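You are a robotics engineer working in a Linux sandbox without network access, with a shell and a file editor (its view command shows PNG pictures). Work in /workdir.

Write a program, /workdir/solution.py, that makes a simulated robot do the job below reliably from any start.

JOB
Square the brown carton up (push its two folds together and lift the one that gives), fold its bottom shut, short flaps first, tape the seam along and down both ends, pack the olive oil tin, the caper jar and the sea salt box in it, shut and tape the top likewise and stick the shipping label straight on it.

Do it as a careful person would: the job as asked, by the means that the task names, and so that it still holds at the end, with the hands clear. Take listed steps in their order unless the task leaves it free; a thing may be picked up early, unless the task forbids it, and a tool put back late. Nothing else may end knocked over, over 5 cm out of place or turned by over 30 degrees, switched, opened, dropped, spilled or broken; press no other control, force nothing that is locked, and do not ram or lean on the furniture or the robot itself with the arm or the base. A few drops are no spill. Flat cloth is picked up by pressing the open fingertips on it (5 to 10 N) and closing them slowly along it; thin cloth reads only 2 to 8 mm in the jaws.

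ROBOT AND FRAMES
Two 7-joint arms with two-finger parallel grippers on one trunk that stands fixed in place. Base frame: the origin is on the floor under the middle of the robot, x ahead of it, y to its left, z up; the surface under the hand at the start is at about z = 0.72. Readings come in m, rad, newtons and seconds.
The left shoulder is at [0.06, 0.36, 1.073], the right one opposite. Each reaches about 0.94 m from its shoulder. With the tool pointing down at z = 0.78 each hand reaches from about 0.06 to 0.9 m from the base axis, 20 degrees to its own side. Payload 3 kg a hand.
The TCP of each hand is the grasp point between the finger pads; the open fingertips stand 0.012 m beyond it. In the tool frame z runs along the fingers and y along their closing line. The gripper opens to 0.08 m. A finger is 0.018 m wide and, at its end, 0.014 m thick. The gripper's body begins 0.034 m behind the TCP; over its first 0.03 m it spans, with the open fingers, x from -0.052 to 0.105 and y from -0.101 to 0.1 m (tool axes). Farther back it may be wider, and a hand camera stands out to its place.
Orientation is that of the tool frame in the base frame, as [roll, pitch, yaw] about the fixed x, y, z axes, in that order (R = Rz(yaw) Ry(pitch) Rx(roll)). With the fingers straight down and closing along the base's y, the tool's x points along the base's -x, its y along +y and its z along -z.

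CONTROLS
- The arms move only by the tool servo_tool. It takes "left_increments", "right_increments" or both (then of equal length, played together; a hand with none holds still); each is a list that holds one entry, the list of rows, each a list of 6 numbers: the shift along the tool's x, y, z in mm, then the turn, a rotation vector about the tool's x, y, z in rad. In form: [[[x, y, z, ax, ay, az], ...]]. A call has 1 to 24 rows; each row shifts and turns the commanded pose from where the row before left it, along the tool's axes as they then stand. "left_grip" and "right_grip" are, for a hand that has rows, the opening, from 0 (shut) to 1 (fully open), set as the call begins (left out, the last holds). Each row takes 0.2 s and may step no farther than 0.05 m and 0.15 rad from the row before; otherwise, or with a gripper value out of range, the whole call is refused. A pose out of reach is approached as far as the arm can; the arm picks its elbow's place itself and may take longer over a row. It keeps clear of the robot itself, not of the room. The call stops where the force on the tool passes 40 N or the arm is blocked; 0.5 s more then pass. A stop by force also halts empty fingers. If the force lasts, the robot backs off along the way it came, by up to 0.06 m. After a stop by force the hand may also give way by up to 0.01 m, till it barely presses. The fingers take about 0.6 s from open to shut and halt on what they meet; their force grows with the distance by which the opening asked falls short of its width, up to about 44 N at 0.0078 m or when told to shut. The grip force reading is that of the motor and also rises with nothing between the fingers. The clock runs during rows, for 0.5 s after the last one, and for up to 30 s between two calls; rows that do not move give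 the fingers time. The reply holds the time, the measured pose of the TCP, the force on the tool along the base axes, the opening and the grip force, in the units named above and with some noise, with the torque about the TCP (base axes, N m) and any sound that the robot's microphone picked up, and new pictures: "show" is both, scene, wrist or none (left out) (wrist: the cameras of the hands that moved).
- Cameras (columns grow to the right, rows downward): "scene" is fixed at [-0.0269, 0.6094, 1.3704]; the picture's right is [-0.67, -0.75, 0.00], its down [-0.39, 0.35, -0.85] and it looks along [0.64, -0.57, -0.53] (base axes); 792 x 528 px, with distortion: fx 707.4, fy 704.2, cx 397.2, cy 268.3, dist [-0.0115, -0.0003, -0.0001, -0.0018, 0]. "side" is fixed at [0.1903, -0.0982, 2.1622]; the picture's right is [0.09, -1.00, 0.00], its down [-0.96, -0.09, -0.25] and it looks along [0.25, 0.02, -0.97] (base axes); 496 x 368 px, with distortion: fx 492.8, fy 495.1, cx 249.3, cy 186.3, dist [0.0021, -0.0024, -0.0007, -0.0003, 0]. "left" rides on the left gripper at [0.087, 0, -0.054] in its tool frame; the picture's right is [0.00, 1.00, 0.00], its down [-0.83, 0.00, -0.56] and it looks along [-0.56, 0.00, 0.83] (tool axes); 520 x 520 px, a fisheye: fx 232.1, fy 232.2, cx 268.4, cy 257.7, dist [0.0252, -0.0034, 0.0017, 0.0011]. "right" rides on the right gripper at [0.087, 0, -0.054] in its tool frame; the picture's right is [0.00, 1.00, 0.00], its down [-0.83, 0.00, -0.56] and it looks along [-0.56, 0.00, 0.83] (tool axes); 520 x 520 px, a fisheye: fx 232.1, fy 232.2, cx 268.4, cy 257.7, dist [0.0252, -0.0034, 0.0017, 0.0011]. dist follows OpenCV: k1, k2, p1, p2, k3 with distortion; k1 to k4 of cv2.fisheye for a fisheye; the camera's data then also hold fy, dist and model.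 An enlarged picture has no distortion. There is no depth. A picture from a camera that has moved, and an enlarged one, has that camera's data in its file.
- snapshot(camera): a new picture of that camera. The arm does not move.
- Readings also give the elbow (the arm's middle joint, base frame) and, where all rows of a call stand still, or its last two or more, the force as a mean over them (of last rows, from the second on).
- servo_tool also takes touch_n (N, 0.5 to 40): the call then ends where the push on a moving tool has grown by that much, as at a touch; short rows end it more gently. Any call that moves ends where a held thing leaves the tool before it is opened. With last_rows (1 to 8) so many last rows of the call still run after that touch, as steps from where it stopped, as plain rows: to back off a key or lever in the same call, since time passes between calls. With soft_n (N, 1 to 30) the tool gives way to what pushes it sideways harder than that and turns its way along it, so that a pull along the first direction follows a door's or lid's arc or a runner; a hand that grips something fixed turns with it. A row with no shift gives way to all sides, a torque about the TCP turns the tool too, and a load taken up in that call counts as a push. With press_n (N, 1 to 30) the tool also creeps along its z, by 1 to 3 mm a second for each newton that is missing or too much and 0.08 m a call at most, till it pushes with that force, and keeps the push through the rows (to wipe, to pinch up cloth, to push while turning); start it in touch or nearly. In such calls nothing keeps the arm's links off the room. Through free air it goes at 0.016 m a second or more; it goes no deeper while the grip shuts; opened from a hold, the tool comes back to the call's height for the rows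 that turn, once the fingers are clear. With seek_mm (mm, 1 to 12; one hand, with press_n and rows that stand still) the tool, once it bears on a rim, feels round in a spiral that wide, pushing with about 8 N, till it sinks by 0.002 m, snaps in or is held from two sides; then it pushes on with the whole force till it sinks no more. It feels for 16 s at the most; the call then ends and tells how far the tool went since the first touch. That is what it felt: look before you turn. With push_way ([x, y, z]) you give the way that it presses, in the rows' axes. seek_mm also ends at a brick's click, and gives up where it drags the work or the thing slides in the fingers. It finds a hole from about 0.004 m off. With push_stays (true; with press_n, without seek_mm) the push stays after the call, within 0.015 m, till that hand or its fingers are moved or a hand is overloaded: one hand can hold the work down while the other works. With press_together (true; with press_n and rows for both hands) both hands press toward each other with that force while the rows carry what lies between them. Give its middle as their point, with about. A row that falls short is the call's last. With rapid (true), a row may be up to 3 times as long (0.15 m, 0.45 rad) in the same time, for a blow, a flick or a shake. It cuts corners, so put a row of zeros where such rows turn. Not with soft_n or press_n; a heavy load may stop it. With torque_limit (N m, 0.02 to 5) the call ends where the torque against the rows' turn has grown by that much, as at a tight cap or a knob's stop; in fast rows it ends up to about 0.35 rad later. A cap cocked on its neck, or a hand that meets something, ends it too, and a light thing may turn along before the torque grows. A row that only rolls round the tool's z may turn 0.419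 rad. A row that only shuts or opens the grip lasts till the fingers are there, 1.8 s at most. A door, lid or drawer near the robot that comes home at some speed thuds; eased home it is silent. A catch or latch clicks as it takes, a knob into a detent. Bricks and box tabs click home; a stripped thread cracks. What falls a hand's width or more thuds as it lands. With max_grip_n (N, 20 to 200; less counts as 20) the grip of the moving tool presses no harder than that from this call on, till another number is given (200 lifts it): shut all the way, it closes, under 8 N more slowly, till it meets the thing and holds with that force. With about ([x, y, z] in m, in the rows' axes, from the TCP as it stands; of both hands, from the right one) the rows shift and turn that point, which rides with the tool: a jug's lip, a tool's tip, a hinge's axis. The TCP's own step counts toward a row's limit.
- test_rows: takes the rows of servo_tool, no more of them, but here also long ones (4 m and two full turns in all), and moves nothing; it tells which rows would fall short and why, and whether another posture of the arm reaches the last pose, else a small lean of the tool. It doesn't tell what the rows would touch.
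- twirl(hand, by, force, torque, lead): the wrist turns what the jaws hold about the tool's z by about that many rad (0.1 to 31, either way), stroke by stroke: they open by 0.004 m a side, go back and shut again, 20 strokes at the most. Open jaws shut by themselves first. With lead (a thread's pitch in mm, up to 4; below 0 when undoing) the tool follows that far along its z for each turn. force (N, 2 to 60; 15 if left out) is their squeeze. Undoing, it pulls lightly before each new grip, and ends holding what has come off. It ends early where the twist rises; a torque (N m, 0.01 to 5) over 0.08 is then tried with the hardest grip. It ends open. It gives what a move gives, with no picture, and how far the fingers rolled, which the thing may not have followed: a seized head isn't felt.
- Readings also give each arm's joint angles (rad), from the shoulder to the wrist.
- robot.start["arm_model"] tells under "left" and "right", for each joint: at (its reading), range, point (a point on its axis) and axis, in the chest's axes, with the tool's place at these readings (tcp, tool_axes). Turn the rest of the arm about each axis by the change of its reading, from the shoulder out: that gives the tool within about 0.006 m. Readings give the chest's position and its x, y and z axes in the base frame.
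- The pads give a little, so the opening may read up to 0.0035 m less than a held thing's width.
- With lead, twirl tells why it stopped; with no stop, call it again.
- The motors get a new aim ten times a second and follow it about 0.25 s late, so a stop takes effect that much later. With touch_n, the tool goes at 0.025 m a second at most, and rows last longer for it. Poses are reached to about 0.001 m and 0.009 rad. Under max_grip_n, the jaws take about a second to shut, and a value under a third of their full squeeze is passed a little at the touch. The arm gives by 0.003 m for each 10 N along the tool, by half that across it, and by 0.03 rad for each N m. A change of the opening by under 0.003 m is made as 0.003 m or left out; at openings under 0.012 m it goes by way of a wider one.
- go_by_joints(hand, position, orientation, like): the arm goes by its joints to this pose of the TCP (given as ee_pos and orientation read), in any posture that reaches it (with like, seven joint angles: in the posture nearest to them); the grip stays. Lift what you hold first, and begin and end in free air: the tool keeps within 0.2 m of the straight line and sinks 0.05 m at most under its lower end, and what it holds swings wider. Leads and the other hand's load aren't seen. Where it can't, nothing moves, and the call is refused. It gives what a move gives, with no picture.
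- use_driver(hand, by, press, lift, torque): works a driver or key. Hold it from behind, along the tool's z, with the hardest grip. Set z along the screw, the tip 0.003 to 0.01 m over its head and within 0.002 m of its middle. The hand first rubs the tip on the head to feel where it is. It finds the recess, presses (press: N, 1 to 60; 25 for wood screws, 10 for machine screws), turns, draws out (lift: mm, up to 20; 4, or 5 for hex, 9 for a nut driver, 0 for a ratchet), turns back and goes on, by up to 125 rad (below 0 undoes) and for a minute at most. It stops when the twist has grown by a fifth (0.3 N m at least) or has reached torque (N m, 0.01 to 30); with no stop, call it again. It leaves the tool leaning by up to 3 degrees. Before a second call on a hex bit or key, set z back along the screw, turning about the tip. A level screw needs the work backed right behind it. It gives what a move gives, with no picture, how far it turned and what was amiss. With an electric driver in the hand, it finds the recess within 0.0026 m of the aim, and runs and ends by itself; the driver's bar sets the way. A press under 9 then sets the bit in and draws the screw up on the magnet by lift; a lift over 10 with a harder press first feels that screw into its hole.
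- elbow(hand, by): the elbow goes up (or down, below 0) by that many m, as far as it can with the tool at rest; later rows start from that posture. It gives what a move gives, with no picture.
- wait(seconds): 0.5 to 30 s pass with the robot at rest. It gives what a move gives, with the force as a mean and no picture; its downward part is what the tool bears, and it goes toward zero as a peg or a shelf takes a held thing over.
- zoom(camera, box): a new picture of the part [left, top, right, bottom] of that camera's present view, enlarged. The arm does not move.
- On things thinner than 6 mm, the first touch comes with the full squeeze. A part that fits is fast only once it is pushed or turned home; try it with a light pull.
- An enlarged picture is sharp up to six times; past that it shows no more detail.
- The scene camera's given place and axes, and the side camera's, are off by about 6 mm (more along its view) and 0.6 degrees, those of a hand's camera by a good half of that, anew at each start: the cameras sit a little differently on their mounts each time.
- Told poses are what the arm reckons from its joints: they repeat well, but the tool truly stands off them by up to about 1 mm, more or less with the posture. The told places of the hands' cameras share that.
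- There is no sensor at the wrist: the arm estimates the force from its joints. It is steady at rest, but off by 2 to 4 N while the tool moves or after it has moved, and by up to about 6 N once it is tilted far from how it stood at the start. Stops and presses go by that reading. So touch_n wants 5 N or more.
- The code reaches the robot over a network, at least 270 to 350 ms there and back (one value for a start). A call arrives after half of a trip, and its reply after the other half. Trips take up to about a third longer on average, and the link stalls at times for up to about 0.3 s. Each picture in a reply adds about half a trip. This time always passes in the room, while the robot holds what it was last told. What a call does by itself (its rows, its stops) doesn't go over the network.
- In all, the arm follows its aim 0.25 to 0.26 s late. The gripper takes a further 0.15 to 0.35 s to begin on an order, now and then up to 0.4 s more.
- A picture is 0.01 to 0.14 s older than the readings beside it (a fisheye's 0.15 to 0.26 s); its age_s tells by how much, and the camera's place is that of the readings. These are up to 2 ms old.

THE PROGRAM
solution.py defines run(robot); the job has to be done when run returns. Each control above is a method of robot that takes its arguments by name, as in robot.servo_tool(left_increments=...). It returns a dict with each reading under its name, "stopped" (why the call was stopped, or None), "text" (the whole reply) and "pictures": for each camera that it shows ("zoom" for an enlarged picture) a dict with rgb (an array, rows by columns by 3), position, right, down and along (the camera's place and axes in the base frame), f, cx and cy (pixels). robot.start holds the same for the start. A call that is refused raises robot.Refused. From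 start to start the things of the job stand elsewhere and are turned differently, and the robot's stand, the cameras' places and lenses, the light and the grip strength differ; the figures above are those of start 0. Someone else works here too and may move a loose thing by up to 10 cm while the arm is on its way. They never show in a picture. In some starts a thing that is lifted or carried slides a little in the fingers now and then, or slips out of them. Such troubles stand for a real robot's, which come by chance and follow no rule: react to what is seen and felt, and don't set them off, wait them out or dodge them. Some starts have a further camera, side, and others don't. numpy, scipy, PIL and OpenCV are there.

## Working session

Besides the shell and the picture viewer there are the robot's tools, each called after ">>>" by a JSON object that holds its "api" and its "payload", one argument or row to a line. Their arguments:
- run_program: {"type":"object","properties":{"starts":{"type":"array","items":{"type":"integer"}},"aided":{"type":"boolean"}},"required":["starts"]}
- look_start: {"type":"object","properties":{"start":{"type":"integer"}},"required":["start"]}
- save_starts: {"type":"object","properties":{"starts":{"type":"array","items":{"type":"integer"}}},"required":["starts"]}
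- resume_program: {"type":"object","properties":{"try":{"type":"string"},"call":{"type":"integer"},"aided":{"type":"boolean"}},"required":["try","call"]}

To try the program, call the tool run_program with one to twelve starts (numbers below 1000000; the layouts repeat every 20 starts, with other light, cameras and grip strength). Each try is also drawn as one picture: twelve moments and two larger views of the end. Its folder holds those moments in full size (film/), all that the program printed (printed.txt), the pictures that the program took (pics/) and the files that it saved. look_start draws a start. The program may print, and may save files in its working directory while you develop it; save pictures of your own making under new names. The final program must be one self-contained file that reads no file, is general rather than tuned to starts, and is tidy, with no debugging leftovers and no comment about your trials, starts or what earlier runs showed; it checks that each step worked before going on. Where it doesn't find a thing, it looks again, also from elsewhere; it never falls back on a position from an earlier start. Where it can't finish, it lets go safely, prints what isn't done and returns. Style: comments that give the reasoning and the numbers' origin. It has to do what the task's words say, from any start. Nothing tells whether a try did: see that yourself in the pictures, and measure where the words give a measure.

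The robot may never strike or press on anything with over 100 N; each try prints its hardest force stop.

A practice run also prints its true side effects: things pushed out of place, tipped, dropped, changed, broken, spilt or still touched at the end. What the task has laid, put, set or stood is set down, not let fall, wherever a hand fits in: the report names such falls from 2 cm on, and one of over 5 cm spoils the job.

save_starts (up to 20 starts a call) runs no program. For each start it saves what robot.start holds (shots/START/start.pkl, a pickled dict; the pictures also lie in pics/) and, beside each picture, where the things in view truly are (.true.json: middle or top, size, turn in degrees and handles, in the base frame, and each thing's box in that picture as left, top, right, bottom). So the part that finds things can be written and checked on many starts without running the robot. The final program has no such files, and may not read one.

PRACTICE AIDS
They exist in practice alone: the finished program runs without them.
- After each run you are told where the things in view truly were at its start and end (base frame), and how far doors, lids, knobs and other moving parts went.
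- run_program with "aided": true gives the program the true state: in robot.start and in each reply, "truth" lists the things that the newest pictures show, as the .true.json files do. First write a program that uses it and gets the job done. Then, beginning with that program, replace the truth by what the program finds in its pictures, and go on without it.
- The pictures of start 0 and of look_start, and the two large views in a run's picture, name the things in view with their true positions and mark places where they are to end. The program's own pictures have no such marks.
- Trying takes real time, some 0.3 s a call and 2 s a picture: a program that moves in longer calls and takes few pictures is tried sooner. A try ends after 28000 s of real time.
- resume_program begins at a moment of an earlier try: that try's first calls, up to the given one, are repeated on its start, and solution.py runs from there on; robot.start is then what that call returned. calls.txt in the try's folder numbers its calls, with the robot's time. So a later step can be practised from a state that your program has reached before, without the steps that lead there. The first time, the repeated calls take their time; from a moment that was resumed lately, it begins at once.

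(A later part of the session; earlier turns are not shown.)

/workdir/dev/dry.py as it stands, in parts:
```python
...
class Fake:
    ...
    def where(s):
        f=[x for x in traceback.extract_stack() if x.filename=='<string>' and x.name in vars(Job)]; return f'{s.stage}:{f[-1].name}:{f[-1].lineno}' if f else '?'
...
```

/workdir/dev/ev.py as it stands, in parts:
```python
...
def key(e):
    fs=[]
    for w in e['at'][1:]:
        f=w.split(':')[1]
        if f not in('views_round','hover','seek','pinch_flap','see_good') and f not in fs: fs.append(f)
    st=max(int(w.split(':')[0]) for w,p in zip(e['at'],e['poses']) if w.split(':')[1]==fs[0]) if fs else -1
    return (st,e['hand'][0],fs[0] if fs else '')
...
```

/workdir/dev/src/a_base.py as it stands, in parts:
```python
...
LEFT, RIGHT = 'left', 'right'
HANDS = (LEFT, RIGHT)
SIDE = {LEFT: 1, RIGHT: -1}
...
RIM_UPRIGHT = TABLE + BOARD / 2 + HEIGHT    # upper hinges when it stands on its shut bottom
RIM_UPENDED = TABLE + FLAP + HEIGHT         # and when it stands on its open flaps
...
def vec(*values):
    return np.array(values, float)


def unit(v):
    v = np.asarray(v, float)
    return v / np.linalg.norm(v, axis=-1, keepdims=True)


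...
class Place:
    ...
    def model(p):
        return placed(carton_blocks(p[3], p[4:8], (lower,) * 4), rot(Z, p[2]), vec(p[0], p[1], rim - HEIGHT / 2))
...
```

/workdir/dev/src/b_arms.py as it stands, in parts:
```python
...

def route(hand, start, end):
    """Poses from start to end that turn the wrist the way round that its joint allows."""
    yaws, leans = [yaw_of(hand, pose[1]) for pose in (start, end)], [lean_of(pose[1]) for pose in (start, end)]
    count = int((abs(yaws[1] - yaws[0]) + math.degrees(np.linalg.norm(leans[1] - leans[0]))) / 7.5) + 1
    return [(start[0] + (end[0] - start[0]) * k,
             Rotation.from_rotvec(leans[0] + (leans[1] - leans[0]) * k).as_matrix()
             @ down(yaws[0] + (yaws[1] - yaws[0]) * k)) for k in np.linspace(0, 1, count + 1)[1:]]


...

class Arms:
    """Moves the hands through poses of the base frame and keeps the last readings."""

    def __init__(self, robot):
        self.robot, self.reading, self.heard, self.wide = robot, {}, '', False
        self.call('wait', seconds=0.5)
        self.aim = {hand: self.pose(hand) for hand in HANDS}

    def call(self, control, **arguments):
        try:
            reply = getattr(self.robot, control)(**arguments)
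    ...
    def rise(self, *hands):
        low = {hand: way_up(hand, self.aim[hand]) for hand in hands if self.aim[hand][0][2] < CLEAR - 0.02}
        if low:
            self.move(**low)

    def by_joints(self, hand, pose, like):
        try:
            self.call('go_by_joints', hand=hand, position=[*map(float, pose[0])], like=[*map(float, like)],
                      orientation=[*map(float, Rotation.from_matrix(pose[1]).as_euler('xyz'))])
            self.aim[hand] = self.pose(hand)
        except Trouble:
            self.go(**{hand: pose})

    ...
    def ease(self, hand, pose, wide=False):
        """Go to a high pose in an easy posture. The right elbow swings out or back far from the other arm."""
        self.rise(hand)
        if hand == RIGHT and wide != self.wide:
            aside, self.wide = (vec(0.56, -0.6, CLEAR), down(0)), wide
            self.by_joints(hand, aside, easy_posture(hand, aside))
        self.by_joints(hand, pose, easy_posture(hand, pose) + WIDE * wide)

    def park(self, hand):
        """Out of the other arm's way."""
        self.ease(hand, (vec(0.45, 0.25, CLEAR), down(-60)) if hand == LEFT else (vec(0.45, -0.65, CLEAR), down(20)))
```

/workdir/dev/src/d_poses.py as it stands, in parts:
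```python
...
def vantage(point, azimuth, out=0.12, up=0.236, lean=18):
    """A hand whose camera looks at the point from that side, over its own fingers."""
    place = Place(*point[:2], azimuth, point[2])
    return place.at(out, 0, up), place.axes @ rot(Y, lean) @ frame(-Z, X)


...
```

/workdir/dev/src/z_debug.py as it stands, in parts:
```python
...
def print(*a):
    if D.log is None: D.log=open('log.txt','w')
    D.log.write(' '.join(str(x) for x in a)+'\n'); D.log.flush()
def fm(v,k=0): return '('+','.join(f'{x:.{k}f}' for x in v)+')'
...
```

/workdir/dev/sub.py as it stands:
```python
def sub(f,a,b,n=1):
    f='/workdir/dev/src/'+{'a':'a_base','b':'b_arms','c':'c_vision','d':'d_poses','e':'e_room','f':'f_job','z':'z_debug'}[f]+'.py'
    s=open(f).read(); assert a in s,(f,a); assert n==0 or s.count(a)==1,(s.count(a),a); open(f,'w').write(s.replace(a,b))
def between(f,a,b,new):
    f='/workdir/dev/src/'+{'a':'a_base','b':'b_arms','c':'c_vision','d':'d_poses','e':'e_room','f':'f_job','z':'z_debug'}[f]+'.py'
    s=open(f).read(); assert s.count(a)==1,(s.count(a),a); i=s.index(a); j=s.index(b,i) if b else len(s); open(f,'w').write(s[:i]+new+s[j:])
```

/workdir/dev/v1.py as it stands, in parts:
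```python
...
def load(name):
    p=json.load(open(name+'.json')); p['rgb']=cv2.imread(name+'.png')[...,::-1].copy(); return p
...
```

```bash
cd /workdir/dev; cat > ev2.py <<'EOF'
from ev import *
import itertools
np.set_printoptions(linewidth=200,suppress=True,precision=1)
offs=[np.array((a,b,-a,0,c,d,-c)) for a,b in ((0,0),(.6,.3),(.6,-.3),(-.6,.3),(-.6,-.3),(1.25,.8),(1.25,-.8),(-1.25,.8),(-1.25,-.8),(1.9,.8),(-1.9,.8),(1.9,-.8),(-1.9,-.8),(1.6,1.3),(-1.6,1.3)) for c,d in((0,0),(1,-.3),(-1,-.3),(2.5,-1),(-2.5,-1))]
if __name__=='__main__':
  eps=pickle.load(open('eps.pkl','rb'))
  with Pool(2) as p:
    for k in eval(sys.argv[1]):
        es=[e for e in eps if key(e)==k]; R=p.map(run,[(e,offs) for e in es]); M=np.array([r[0] for r in R]); print(k,' '.join('%3d'%e['layout'] for e in es)); w=len(str(k))
        print('oracle'.ljust(w),*['%3.0f'%(x*100) for x in M.max(1).clip(-.99)])
        sc=np.minimum(M.clip(-.3),.2).mean(0); seen=[]
        for j in np.argsort(-sc):
            if any(np.abs(M[:,j]-s).max()<.05 for s in seen): continue
            seen.append(M[:,j]); print(str(offs[j][[0,1,4]]).ljust(w),*['%3.0f'%(x*100) for x in M[:,j].clip(-.99)],R[0][2][j])
            if len(seen)>2: break
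EOF
time python ev2.py "[(2,'l','tip_over'),(7,'l','tip_over'),(3,'l','fold_bottom_short'),(6,'l','nudge'),(6,'l','lay_on_end'),(9,'l','take'),(10,'l','take'),(12,'l','unsplay'),(14,'l','fold_long'),(15,'l','take_label'),(1,'r','square')]"
```

```text
(2, 'l', 'tip_over')   0   1   2   3   4   5   6   7   8   9  10  11  12  13  14  15  16  17  18  19
oracle                34  46  41  56  33  55  14  58  20  54  14  68  32  56  45  37  18  25  46  55
[ 0.6  0.3 -1. ]      33  46  40  56  33  55  14  58  20  54  12  68  31  56  45  37 -41  25  46  55 [ 1.7 -0.2 -0.8  2.2 -0.2  1.1 -0.6]
[ 0.6 -0.3  0. ]      32  46  40  56  31  55 -53  58  17  54  14  68  31  56  45  37 -41  25  46  55 [ 1.5 -0.2 -0.6  2.2 -0.1  1.1 -0.6]
[ 0.6 -0.3 -1. ]      34  22  40  56  33  55 -99  58  19  54  11  68  31  56  45  37 -41  25  46  55 [ 1.8 -0.2 -0.8  2.2 -0.2  1.1 -0.5]
(7, 'l', 'tip_over')   0   1   2   3   4   5   6   7   8   9  10  11  12  13  14  15  16  17  18  19
oracle                29  52  46  52  34  47  35  47  40  52  24  52  39  52  49  38  76  47  47  55
[ 0.6  0.3 -1. ]      29  52  42  52  34  47  35  47  40  52  23  52  38  52  49  25  76  47  47  55 [ 1.7 -0.3 -0.8  2.2 -0.2  1.1 -0.5]
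[0.6 0.3 0. ]         28  52  42  52  33  47  34  47  40  52  22  52  38  52  49  38  76  47  47  55 [ 1.5 -0.2 -0.6  2.2 -0.1  1.1 -0.6]
[ 1.2  0.8 -1. ]      28  32  45  32  33  47  34  47  40  32  24  32  39  32  32  28  21  47  32  21 [ 2.1 -0.4 -1.1  2.2 -0.4  1.2 -0.4]
(3, 'l', 'fold_bottom_short')   0   1   2   3   4   5   6   7   8   9  10  11  12  13  14  15  16  17  18  19
oracle                         44  73  73  73  45  73  46  73  64  73  43  73  50  73  73  91  89  73  73  81
[-0.6 -0.3  1. ]               33  52  49  52  33  52  36  52  45  52  24  52  45  52  52  66  73  52  52  65 [-0.1 -0.5  0.9  2.3  0.6  0.9 -0.5]
[-1.9 -0.8  0. ]               36  73  72  73  36  73  40  73  64  73  28  73  50  73  73  21  27  73  73  29 [-0.4 -0.7  1.1  2.3  0.8  1.  -0.6]
[-1.9 -0.8 -1. ]               35  45  43  45  36  45  38  45  41  45  29  45  41  45  45  40  42  45  45  37 [-1.1  0.6  2.1  2.3 -0.6  0.9  0.4]
(6, 'l', 'nudge')   0   1   2   3   4   5   6   7   8   9  10  11  12  13  14  15  16  17  18  19
oracle             52  72  67  72  52  72  56  72  66  72  46  72  66  72  72  78  79  72  72  80
[0.6 0.3 1. ]      34  47  44  47  33  47  36  47  42  47  32  47  42  47  47  66  58  47  47  76 [ 1.3  0.  -0.8  2.1  0.4  0.9 -1.4]
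[-0.6  0.3  2.5]   52  45  42  45  52  45  56  45  59  45  45  45  59  45  45  48  48  45  45  57 [-1.2 -0.7  1.5  2.1  1.1  1.3 -1.8]
[-0.6  0.3 -2.5]   52  52  54  52  52  52  54  52  45  44  45  52  54  52  52  50  52  52  52  50 [-0.9  1.2  1.7  2.1 -1.   1.2 -0.4]
(6, 'l', 'lay_on_end')   0   1   2   3   4   5   6   7   8   9  10  11  12  13  14  15  16  17  18  19
oracle                  43  61  58  61  42  61  46  61  66  71  33  61  56  61  61  67  67  61  61  76
[0. 0. 1.]              43  59  56  59  42  59  46  59  65  70  33  59  54  59  59  66  57  59  59  62 [ 0.5 -0.3  0.3  2.3  0.2  0.8 -0.2]
[0.  0.  2.5]           43  36  58  36  41  36  46  36  66  40  32  36  56  36  36  36  30  36  36  33 [-0.4 -0.7  1.1  2.3  0.8  1.1 -0.7]
[-0.6  0.3  0. ]        43  60  56  60  42  60  46  60  66  70  33  60  55  60  60  66  66  60  60  70 [ 0.4 -0.3  0.5  2.3  0.3  0.8 -0.3]
(9, 'l', 'take')   0   1   2   3   3   4   5   6   7   8   9  10  11  12  13  14  15  16  17  18  19
oracle            29  27  31  91  52  36  31  40  42  11  54  90  46  72  35  27  57  43  46  32  36
[-1.9  0.8  0. ]  22  20  29  58  45  28  23  33  39   4  20  66  41  24  24  20  56  43  39  25  29 [-1.9  0.7  2.2  2.8 -0.7  0.9  0.5]
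[-1.2  0.8  0. ]  24  23  31  70  47  31  26  35  36   7  50  76  36  37   6  23  56  36  24  28  32 [-1.7  0.9  2.1  2.8 -0.9  1.1  0.7]
[-1.6  1.3  0. ]  24  23  31  57  47  31  26  35  36   7  50  64  35  24   6  23  54  35  24  28  32 [-1.7  0.9  2.1  2.8 -0.9  1.1  0.7]
(10, 'l', 'take')   0   1   2   3   4   5   6   7   8   9  10  11  12  13  14  15  16  17  18  19
oracle             79  71  75  96   7  80  92  61  88  46  48  62  82  84  41  89  61  64  64  86
[-1.9 -0.8  2.5]   43  34  64  55   7  59  54  41  46  46  48  39  61  64  41  56  35  59  50  57 [-1.9 -1.2  1.7  1.6  1.2  1.5 -0.6]
[-1.2 -0.8  2.5]   35  24  57  48   6  59  47  41  38  45  48  34  54  57  40  50  31  59  50  57 [-1.9 -1.3  1.6  1.6  1.3  1.5 -0.6]
[-1.9 -0.8  1. ]   34  38  41  35   5  40  34  37  35  43  46  28  46  43  39  32  37  46  43  38 [-2.  -0.9  1.9  1.7  0.9  1.3 -0.5]
(12, 'l', 'unsplay')   0   1   2   3   4   5   6   7   8   9  10  11  12  13  14  15  16  17  18  19
oracle                45  41  59  58  41  57  44  85  42  60  26  85  19  41  73  66  86  57  74  63
[-0.6 -0.3  2.5]      44  41  59  58  41  57  44  43  42  56  26  43  19  41  55  60  41  57  50  63 [-0.5 -0.9  1.1  2.3  1.   1.2 -0.8]
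[-1.2  0.8 -1. ]      44  41  58  57  41  57  44  72  42  60  26  72  19  41  73  65  73  57  74  62 [-0.8  1.   2.   2.3 -1.   1.2  0.6]
[-1.2 -0.8  1. ]      44  40  58  57  40  56  44  67  41  59  26  67  19  40  73  65  64  56  74  62 [-0.5 -0.8  1.1  2.3  0.9  1.1 -0.7]
(14, 'l', 'fold_long')   0   1   2   3   4   5   6   7   8   9  10  11  12  13  14  15  16  17  18  19
oracle                  46  42  59  56  43  55  46  64  43  56  26  64  20  43  64  62  66  55  68  57
[-1.9  0.8  2.5]        44  40  54  55  41  51  44  44  43  51  26  44  18  41  52  54  42  51  48  55 [-0.5 -0.9  1.1  2.3  1.   1.2 -0.8]
[-1.2 -0.8 -2.5]        43  39  53  56  39  53  43  42  35  52  21  42  14  39  48  52  42  53  51  54 [-0.9  0.9  2.   2.3 -1.   1.2  0.6]
[-1.6  1.3 -1. ]        41  37  45  43  36  44  40  33  37  48  20  33  13  36  37  41  33  44  37  43 [-0.8  1.   2.   2.2 -1.1  1.3  0.6]
(15, 'l', 'take_label')   0   1   2   3   4   5   6   7   8   9  10  11  12  13  14  15  16  17  18  19
oracle                   74  81  73  61  78  51  28  26  28 -99  73  61  54  84  87  41  40  71  76  43
[ 0.  0. -1.]            69  67  68  48  72  50  24  21  25 -99  73  60  53  69  71  40  40  57  70  42 [ 0.1  0.7  0.4  1.4 -0.3  1.1  0.1]
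[ 0.   0.  -2.5]         55  42  47  30  40  37  28  26  26 -99  46  35  38  41  40  37  34  35  40  32 [-0.3  0.9  1.   1.4 -0.8  1.3  0.4]
[-0.6  0.3 -1. ]         61  49  57  36  49  44  28  26  27 -99  57  43  47  51  50  40  39  42  50  37 [-0.2  0.8  0.8  1.4 -0.6  1.2  0.3]
(1, 'r', 'square')   0   1   2   3   4   5   6   7   8   9  10  11  12  13  14  15  16  17  18  19
oracle              21  26  38  30  24  32  21  17  13  25  20  24  25  31  32  38  23  18  13  39
[1.6 1.3 2.5]       21  26  38  30  24  32  21  17  13  25  20  24  25  31  32  30  22  18  13  36 [ 1.7  1.1 -1.8  2.2  1.2  1.7 -2.7]
[1.2 0.8 2.5]       21  25  37  30  23  32  20  17  12  25  20  24  24  31  32  38  23  18  12  39 [ 1.7  0.9 -1.7  2.2  1.1  1.6 -2.7]
[-1.2  0.8 -2.5]    20  25  35  30  23  32  20  17  12  25  20  24  24  31  31  36  22  18  12  33 [-1.2  1.4  1.8  2.2 -1.   1.5 -1.2]
real	0m9.317s
user	0m15.891s
sys	0m0.198s
```

```bash
cd /workdir/dev; python - <<'EOF'
from sub import *
sub('b','''class Arms:
    """Moves''','''class Chain:
    """An arm's joints, to foresee its postures: by its readings it follows a tool's way with the least joint motion."""

    def __init__(self, model, chest):
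        self.at, self.range, self.axes = np.array(model['at']), np.array(model['range']), unit(model['axis'])
        self.points, self.tool = np.array(model['point']) + chest, (np.array(model['tcp']) + chest, np.array(model['tool_axes']).T)

    def step(self, postures, pose):
        """For each row of joint angles, the least change toward the pose and how far off it is; a radian counts as 0.3 m."""
        turn, shift, points, axes = np.eye(3), np.zeros((len(postures), 3)), [], []
        for point, axis, angles in zip(self.points, self.axes, (postures - self.at).T):
            points.append(turn @ point + shift)
            turn = turn @ Rotation.from_rotvec(np.outer(angles, axis)).as_matrix()
            axes.append(turn @ axis)
            shift = points[-1] - turn @ point
        position, axes = turn @ self.tool[0] + shift, np.stack(axes, 1)
        off = np.hstack([pose[0] - position, 0.3 * Rotation.from_matrix(pose[1] @ (turn @ self.tool[1]).swapaxes(1, 2)).as_rotvec()])
        effects = np.concatenate([np.cross(axes, position[:, None] - np.stack(points, 1)), 0.3 * axes], 2)
        change = effects @ np.linalg.solve(effects.swapaxes(1, 2) @ effects + 1e-4 * np.eye(6), off[..., None])
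        return change[..., 0], np.linalg.norm(off, axis=1)

    def follow(self, postures, poses):
        """The postures at the first pose, and how near each then comes to a joint's end."""
        first, room = None, np.inf
        for pose in poses:
            for _ in range(30 if first is None else 8):
                change, off = self.step(postures, pose)
                if off.max() < 0.001:
                    break
                postures = postures + change * 0.1 / np.abs(change).max(1, keepdims=True).clip(0.1)
            spare = np.minimum(postures - self.range[:, 0], self.range[:, 1] - postures).min(1)
            first, room = postures if first is None else first, np.minimum(room, np.where(off < 0.01, spare, -1))
        return first, room


# Changes of posture that about keep the hand in place: the elbow swings round the line from the shoulder to the wrist.
SWERVES = np.array([(shoulder, lean, -shoulder, 0, wrist, 0, -wrist) for shoulder, lean, wrist
                    in itertools.product((0, 0.6, -0.6, 1.2, -1.2), (0, 0.5, -0.5), (0, 1, -1))])


class Arms:
    """Moves''')
sub('b','''        self.aim = {hand: self.pose(hand) for hand in HANDS}

    def call''','''        self.aim = {hand: self.pose(hand) for hand in HANDS}
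        self.left_chain = Chain(robot.start['arm_model'][LEFT], np.array(self.reading['chest position']))

    def call''')
sub('b','''    def park(self, hand):''','''    def ready(self, poses):
        """The left arm works across the robot and leaning back, where it can run into its joints' ends.

        So before it goes through these poses it takes the nearest posture from which it stays 0.2 rad off them.
        """
        self.rise(LEFT)
        way, present = [self.aim[LEFT]], np.array(self.reading['left_joint angles'])
        for pose in poses:
            way += route(LEFT, way[-1], pose, 0.03)
        starts, room = self.left_chain.follow(present + SWERVES, way)
        best = np.argmax(np.minimum(room, 0.2) - 0.04 * np.linalg.norm(starts - present, axis=1))
        if best:
            self.by_joints(LEFT, self.aim[LEFT], starts[best])

    def park(self, hand):''')
sub('b','def route(hand, start, end):','def route(hand, start, end, step=math.inf):')
sub('b','''    count = int((abs(yaws[1] - yaws[0]) + math.degrees(np.linalg.norm(leans[1] - leans[0]))) / 7.5) + 1
''','''    turning = abs(yaws[1] - yaws[0]) + math.degrees(np.linalg.norm(leans[1] - leans[0]))
    count = int(max(turning / 7.5, math.dist(start[0], end[0]) / step)) + 1
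''')
EOF
cat > e49.py <<'EOF'
def run(robot):
    arms=Arms(robot); print(list(robot.start.keys()))
    for z in (RIM_UPENDED,RIM_UPRIGHT):
      pt=vec(.41,-.11,z)
      for h in HANDS: arms.ease(h,vantage(pt,35+90*SIDE[h]))
      arms.rise(LEFT); pose=arms.aim[LEFT]; q0=np.array(arms.reading['left_joint angles'])
      t=time.process_time(); st,room=arms.left_chain.follow(q0+SWERVES,[pose]); print('t',time.process_time()-t,fm(q0,2))
      for k in (1,2,10,17,25,29,43):
        c=arms.reading['clock']; arms.by_joints(LEFT,pose,st[k]); print(k,fm(st[k],2),'%.2f'%room[k],'->',fm(arms.reading['left_joint angles'],2),'%.1fs'%(arms.reading['clock']-c))
        arms.by_joints(LEFT,pose,q0)
EOF
./B e49.py; python -c "
import pickle; s=pickle.load(open('/workdir/shots/6/start.pkl','rb')); print([k for k in s])"
```

```text
['stopped', 'text', 'clock', 'left_ee_pos', 'left_orientation', 'left_contact_force', 'left_moment', 'left_opening', 'left_finger_force', 'left_joint angles', 'left_elbow', 'right_ee_pos', 'right_orientation', 'right_contact_force', 'right_moment', 'right_opening', 'right_finger_force', 'right_joint angles', 'right_elbow', 'chest position', 'chest axes', 'pictures', 'arm_model']
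```

>>> {"api": "run_program", "payload": {
  "starts": [3],
  "aided": true
}}

```text
start 3: the program ran to its end; ended at 73 s after 36 calls; force stops 0; side effects: none; picture: runs/078_start3/film.png
truly, at the start (base frame, m): brown carton middle [0.481, -0.206, 0.722], turned -63.0 degrees; olive oil tin middle [0.469, 0.108, 0.74], turned 25.0 degrees; brown carton inside top [0.442, -0.226, 0.793], turned -63.0 degrees; caper jar middle [0.479, -0.016, 0.753], turned 133.0 degrees; sea salt box middle [0.794, 0.011, 0.74], turned -42.0 degrees; shipping label middle [0.729, -0.117, 0.795], turned -98.0 degrees; brown carton back bottom flap middle [0.468, -0.37, 0.731], turned to 0.0 degrees (shut 90.0, open 0.0); brown carton back wall middle [0.545, -0.33, 0.731], turned to 178.0 degrees (shut 90.0, open 0.0); brown carton front bottom flap middle [0.405, -0.245, 0.722], turned to 0.0 degrees (shut 90.0, open 0.0); brown carton left bottom flap middle [0.392, -0.212, 0.728], turned to 0.0 degrees (shut 90.0, open 0.0); brown carton left wall middle [0.465, -0.174, 0.728], turned to 2.0 degrees (shut 90.0, open 0.0); brown carton back top flap middle [0.622, -0.291, 0.731], turned to 0.0 degrees (shut 90.0, open 0.0); yellow stopper middle [0.683, 0.215, 0.733], turned -90.0 degrees; oil cruet middle [0.683, 0.29, 0.767], turned -90.0 degrees; brown carton front top flap middle [0.558, -0.166, 0.722], turned to 0.0 degrees (shut 90.0, open 0.0); blue lid middle [0.598, 0.215, 0.732], turned -90.0 degrees
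truly, at the end (base frame, m): brown carton middle [0.481, -0.206, 0.722], turned -63.0 degrees; olive oil tin middle [0.469, 0.108, 0.74], turned 25.0 degrees; brown carton inside top [0.442, -0.226, 0.793], turned -63.0 degrees; caper jar middle [0.479, -0.016, 0.753], turned 133.0 degrees; sea salt box middle [0.794, 0.011, 0.74], turned -42.0 degrees; shipping label middle [0.729, -0.117, 0.795], turned -98.0 degrees; brown carton left wall middle [0.465, -0.174, 0.728], turned to 2.0 degrees (shut 90.0, open 0.0); brown carton left bottom flap middle [0.392, -0.212, 0.728], turned to 0.0 degrees (shut 90.0, open 0.0); brown carton left top flap middle [0.539, -0.137, 0.728], turned to 0.0 degrees (shut 90.0, open 0.0); brown carton front bottom flap middle [0.405, -0.245, 0.722], turned to 0.0 degrees (shut 90.0, open 0.0); brown carton front top flap middle [0.558, -0.166, 0.722], turned to 0.0 degrees (shut 90.0, open 0.0); brown carton back wall middle [0.545, -0.33, 0.731], turned to 178.0 degrees (shut 90.0, open 0.0); brown carton back bottom flap middle [0.468, -0.37, 0.731], turned to 0.0 degrees (shut 90.0, open 0.0); brown carton back top flap middle [0.622, -0.291, 0.731], turned to 0.0 degrees (shut 90.0, open 0.0); label feeder middle [0.754, -0.121, 0.757], turned -98.0 degrees; black lid middle [0.428, 0.215, 0.732], turned -90.0 degrees
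truly, parts that move: brown carton back bottom flap turns from 90 (shut) to 0 (open) degrees: 0 at the start, 0 to 0 on the way, 0 at the end; brown carton back wall turns from 90 (shut) to 0 (open) degrees: 178 at the start, 178 to 178 on the way, 178 at the end; brown carton front bottom flap turns from 90 (shut) to 0 (open) degrees: 0 at the start, 0 to 0 on the way, 0 at the end; brown carton left bottom flap turns from 90 (shut) to 0 (open) degrees: 0 at the start, 0 to 0 on the way, 0 at the end; brown carton left wall turns from 90 (shut) to 0 (open) degrees: 2 at the start, 2 to 2 on the way, 2 at the end; brown carton back top flap turns from 90 (shut) to 0 (open) degrees: 0 at the start, 0 to 0 on the way, 0 at the end; brown carton front top flap turns from 90 (shut) to 0 (open) degrees: 0 at the start, 0 to 0 on the way, 0 at the end; brown carton left top flap turns from 90 (shut) to 0 (open) degrees: 0 at the start, 0 to 0 on the way, 0 at the end
```

```bash
cd /workdir/runs; cat 078*/log.txt | cut -c1-200 | tail -22
```

```text
['stopped', 'text', 'clock', 'left_ee_pos', 'left_orientation', 'left_contact_force', 'left_moment', 'left_opening', 'left_finger_force', 'left_joint angles', 'left_elbow', 'right_ee_pos', 'right_orie
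t 0.009957329999999986 (0.60,-0.47,0.30,2.47,0.21,0.82,-0.20)
1 (0.22,-0.55,0.63,2.46,0.47,0.88,-0.39) 0.58 -> (0.22,-0.56,0.64,2.46,0.48,0.88,-0.39) 1.6s
2 (1.04,-0.45,-0.11,2.48,-0.05,0.80,0.00) 0.56 -> (1.01,-0.45,-0.08,2.48,-0.04,0.80,-0.01) 1.7s
10 (0.67,-0.46,0.23,2.47,0.17,0.81,-0.16) 0.56 -> (0.66,-0.46,0.25,2.48,0.18,0.81,-0.17) 1.1s
17 (1.64,-0.57,-0.66,2.46,-0.46,0.87,0.30) 0.58 -> (1.62,-0.56,-0.63,2.46,-0.45,0.86,0.29) 2.6s
25 (-0.27,-0.89,0.97,2.41,0.91,1.15,-0.70) 0.63 -> (-0.23,-0.84,0.95,2.41,0.87,1.10,-0.66) 2.4s
29 (1.90,-0.70,-0.85,2.44,-0.68,0.97,0.46) 0.60 -> (1.83,-0.65,-0.80,2.44,-0.61,0.94,0.41) 3.0s
43 (-0.37,-1.01,1.01,2.39,1.02,1.26,-0.76) 0.65 -> (-0.35,-0.98,1.00,2.39,0.99,1.23,-0.74) 2.5s
t 0.012766810000000017 (0.43,-0.47,0.47,2.52,0.34,0.76,-0.29)
1 (0.08,-0.59,0.78,2.49,0.61,0.85,-0.48) 0.54 -> (0.11,-0.57,0.75,2.50,0.58,0.84,-0.46) 1.6s
2 (0.89,-0.42,0.03,2.53,0.04,0.72,-0.07) 0.51 -> (0.89,-0.42,0.04,2.53,0.04,0.72,-0.07) 1.7s
10 (0.52,-0.45,0.38,2.52,0.27,0.74,-0.24) 0.52 -> (0.53,-0.45,0.38,2.52,0.27,0.74,-0.24) 1.2s
17 (1.46,-0.48,-0.51,2.52,-0.33,0.76,0.21) 0.52 -> (1.45,-0.48,-0.51,2.52,-0.33,0.76,0.21) 2.7s
25 (-0.33,-0.95,1.04,2.44,1.01,1.15,-0.75) 0.59 -> (-0.32,-0.94,1.04,2.44,1.00,1.14,-0.75) 2.2s
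29 (1.75,-0.59,-0.78,2.50,-0.57,0.83,0.38) 0.54 -> (1.70,-0.57,-0.74,2.50,-0.53,0.81,0.35) 3.0s
43 (-0.37,-1.01,1.06,2.44,1.07,1.21,-0.78) 0.60 -> (-0.33,-0.95,1.04,2.44,1.02,1.15,-0.76) 2.2s
```

```bash
cd /workdir; ls; ls dev dev/src; wc -l dev/src/*; cat dev/B
```

```text
dev
pics
runs
shots
solution.py
start0
dev:
B
G
L
M
Q
_r.py
aik.py
c1.py
c2.py
col.py
dry.py
e1.py
e10.py
e11.py
e12.py
e13.py
e14.py
e15.py
e16.py
e17.py
e18.py
e19.py
e2.py
e20.py
e21.py
e22.py
e23.py
e24.py
e25.py
e26.py
e27.py
e28.py
e29.py
e3.py
e30.py
e31.py
e32.py
e33.py
e34.py
e35.py
e36.py
e37.py
e38.py
e39.py
e4.py
e40.py
e41.py
e42.py
e43.py
e44.py
e45.py
e46.py
e47.py
e48.py
e49.py
e5.py
e6.py
e7.py
e8.py
e9.py
eps.pkl
ev.py
ev2.py
hovers.pkl
k1.py
k2.py
k3.py
k4.py
k5.py
k6.py
k7.py
kin.py
lib0.py
lib1.py
lib2.py
lib3.py
lib4.py
mk.sh
ortho.py
p1.py
p2.py
p3.py
p4.py
p5.py
p6.py
p7.py
p8.py
rec.py
rooms.pkl
s1.py
s2.py
s3.py
s4.py
s5.py
s6.py
s7.py
s8.py
s9.py
src
src_bak1
src_bak2
src_bak3
src_bak4
src_bak5
sub.py
t1.py
t10.py
t11.py
t12.py
t13.py
t14.py
t2.py
t20.py
t21.py
t22.py
t23.py
t24.py
t25.py
t26.py
t27.py
t28.py
t29.py
t3.py
t30.py
t31.py
t32.py
t33.py
t34.py
t35.py
t36.py
t4.py
t5.py
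t6.py
t7.py
t8.py
t9.py
tab.py
v1.py
v2.py
v3.py
x1.py
x_tin.py

dev/src:
a_base.py
b_arms.py
c_vision.py
d_poses.py
e_room.py
f_job.py
z_debug.py
   214 dev/src/a_base.py
   255 dev/src/b_arms.py
   377 dev/src/c_vision.py
   239 dev/src/d_poses.py
   386 dev/src/e_room.py
   784 dev/src/f_job.py
   141 dev/src/z_debug.py
  2396 total
#!/usr/bin/env python3
"""B [run_dir_prefix stage] [last=N] [extra.py]: build the debug solution.py (optionally resuming at a stage)"""
import sys,glob,pickle,base64,zlib,os
src=''.join(open(f).read() for f in sorted(glob.glob('/workdir/dev/src/[a-fz]_*.py')))
a=[x for x in sys.argv[1:] if not x.startswith('last=') and not x.endswith('.py')]
for x in sys.argv[1:]:
    if x.startswith('last='): src+=f'\nLAST={x[5:]}\n'
    if x.endswith('.py'): src+='\n'+open('/workdir/dev/'+x).read()
if a:
    d=glob.glob(f'/workdir/runs/{a[0]}*')[0]; raw=open(f'{d}/state{a[1]}.pkl','rb').read()
    src+=f'\nRESUME={base64.b64encode(zlib.compress(raw))!r}\n'; print('resume',os.path.basename(d),'call',pickle.loads(raw)['n'])
compile(src,'s','exec'); open('/workdir/solution.py','w').write(src)
```

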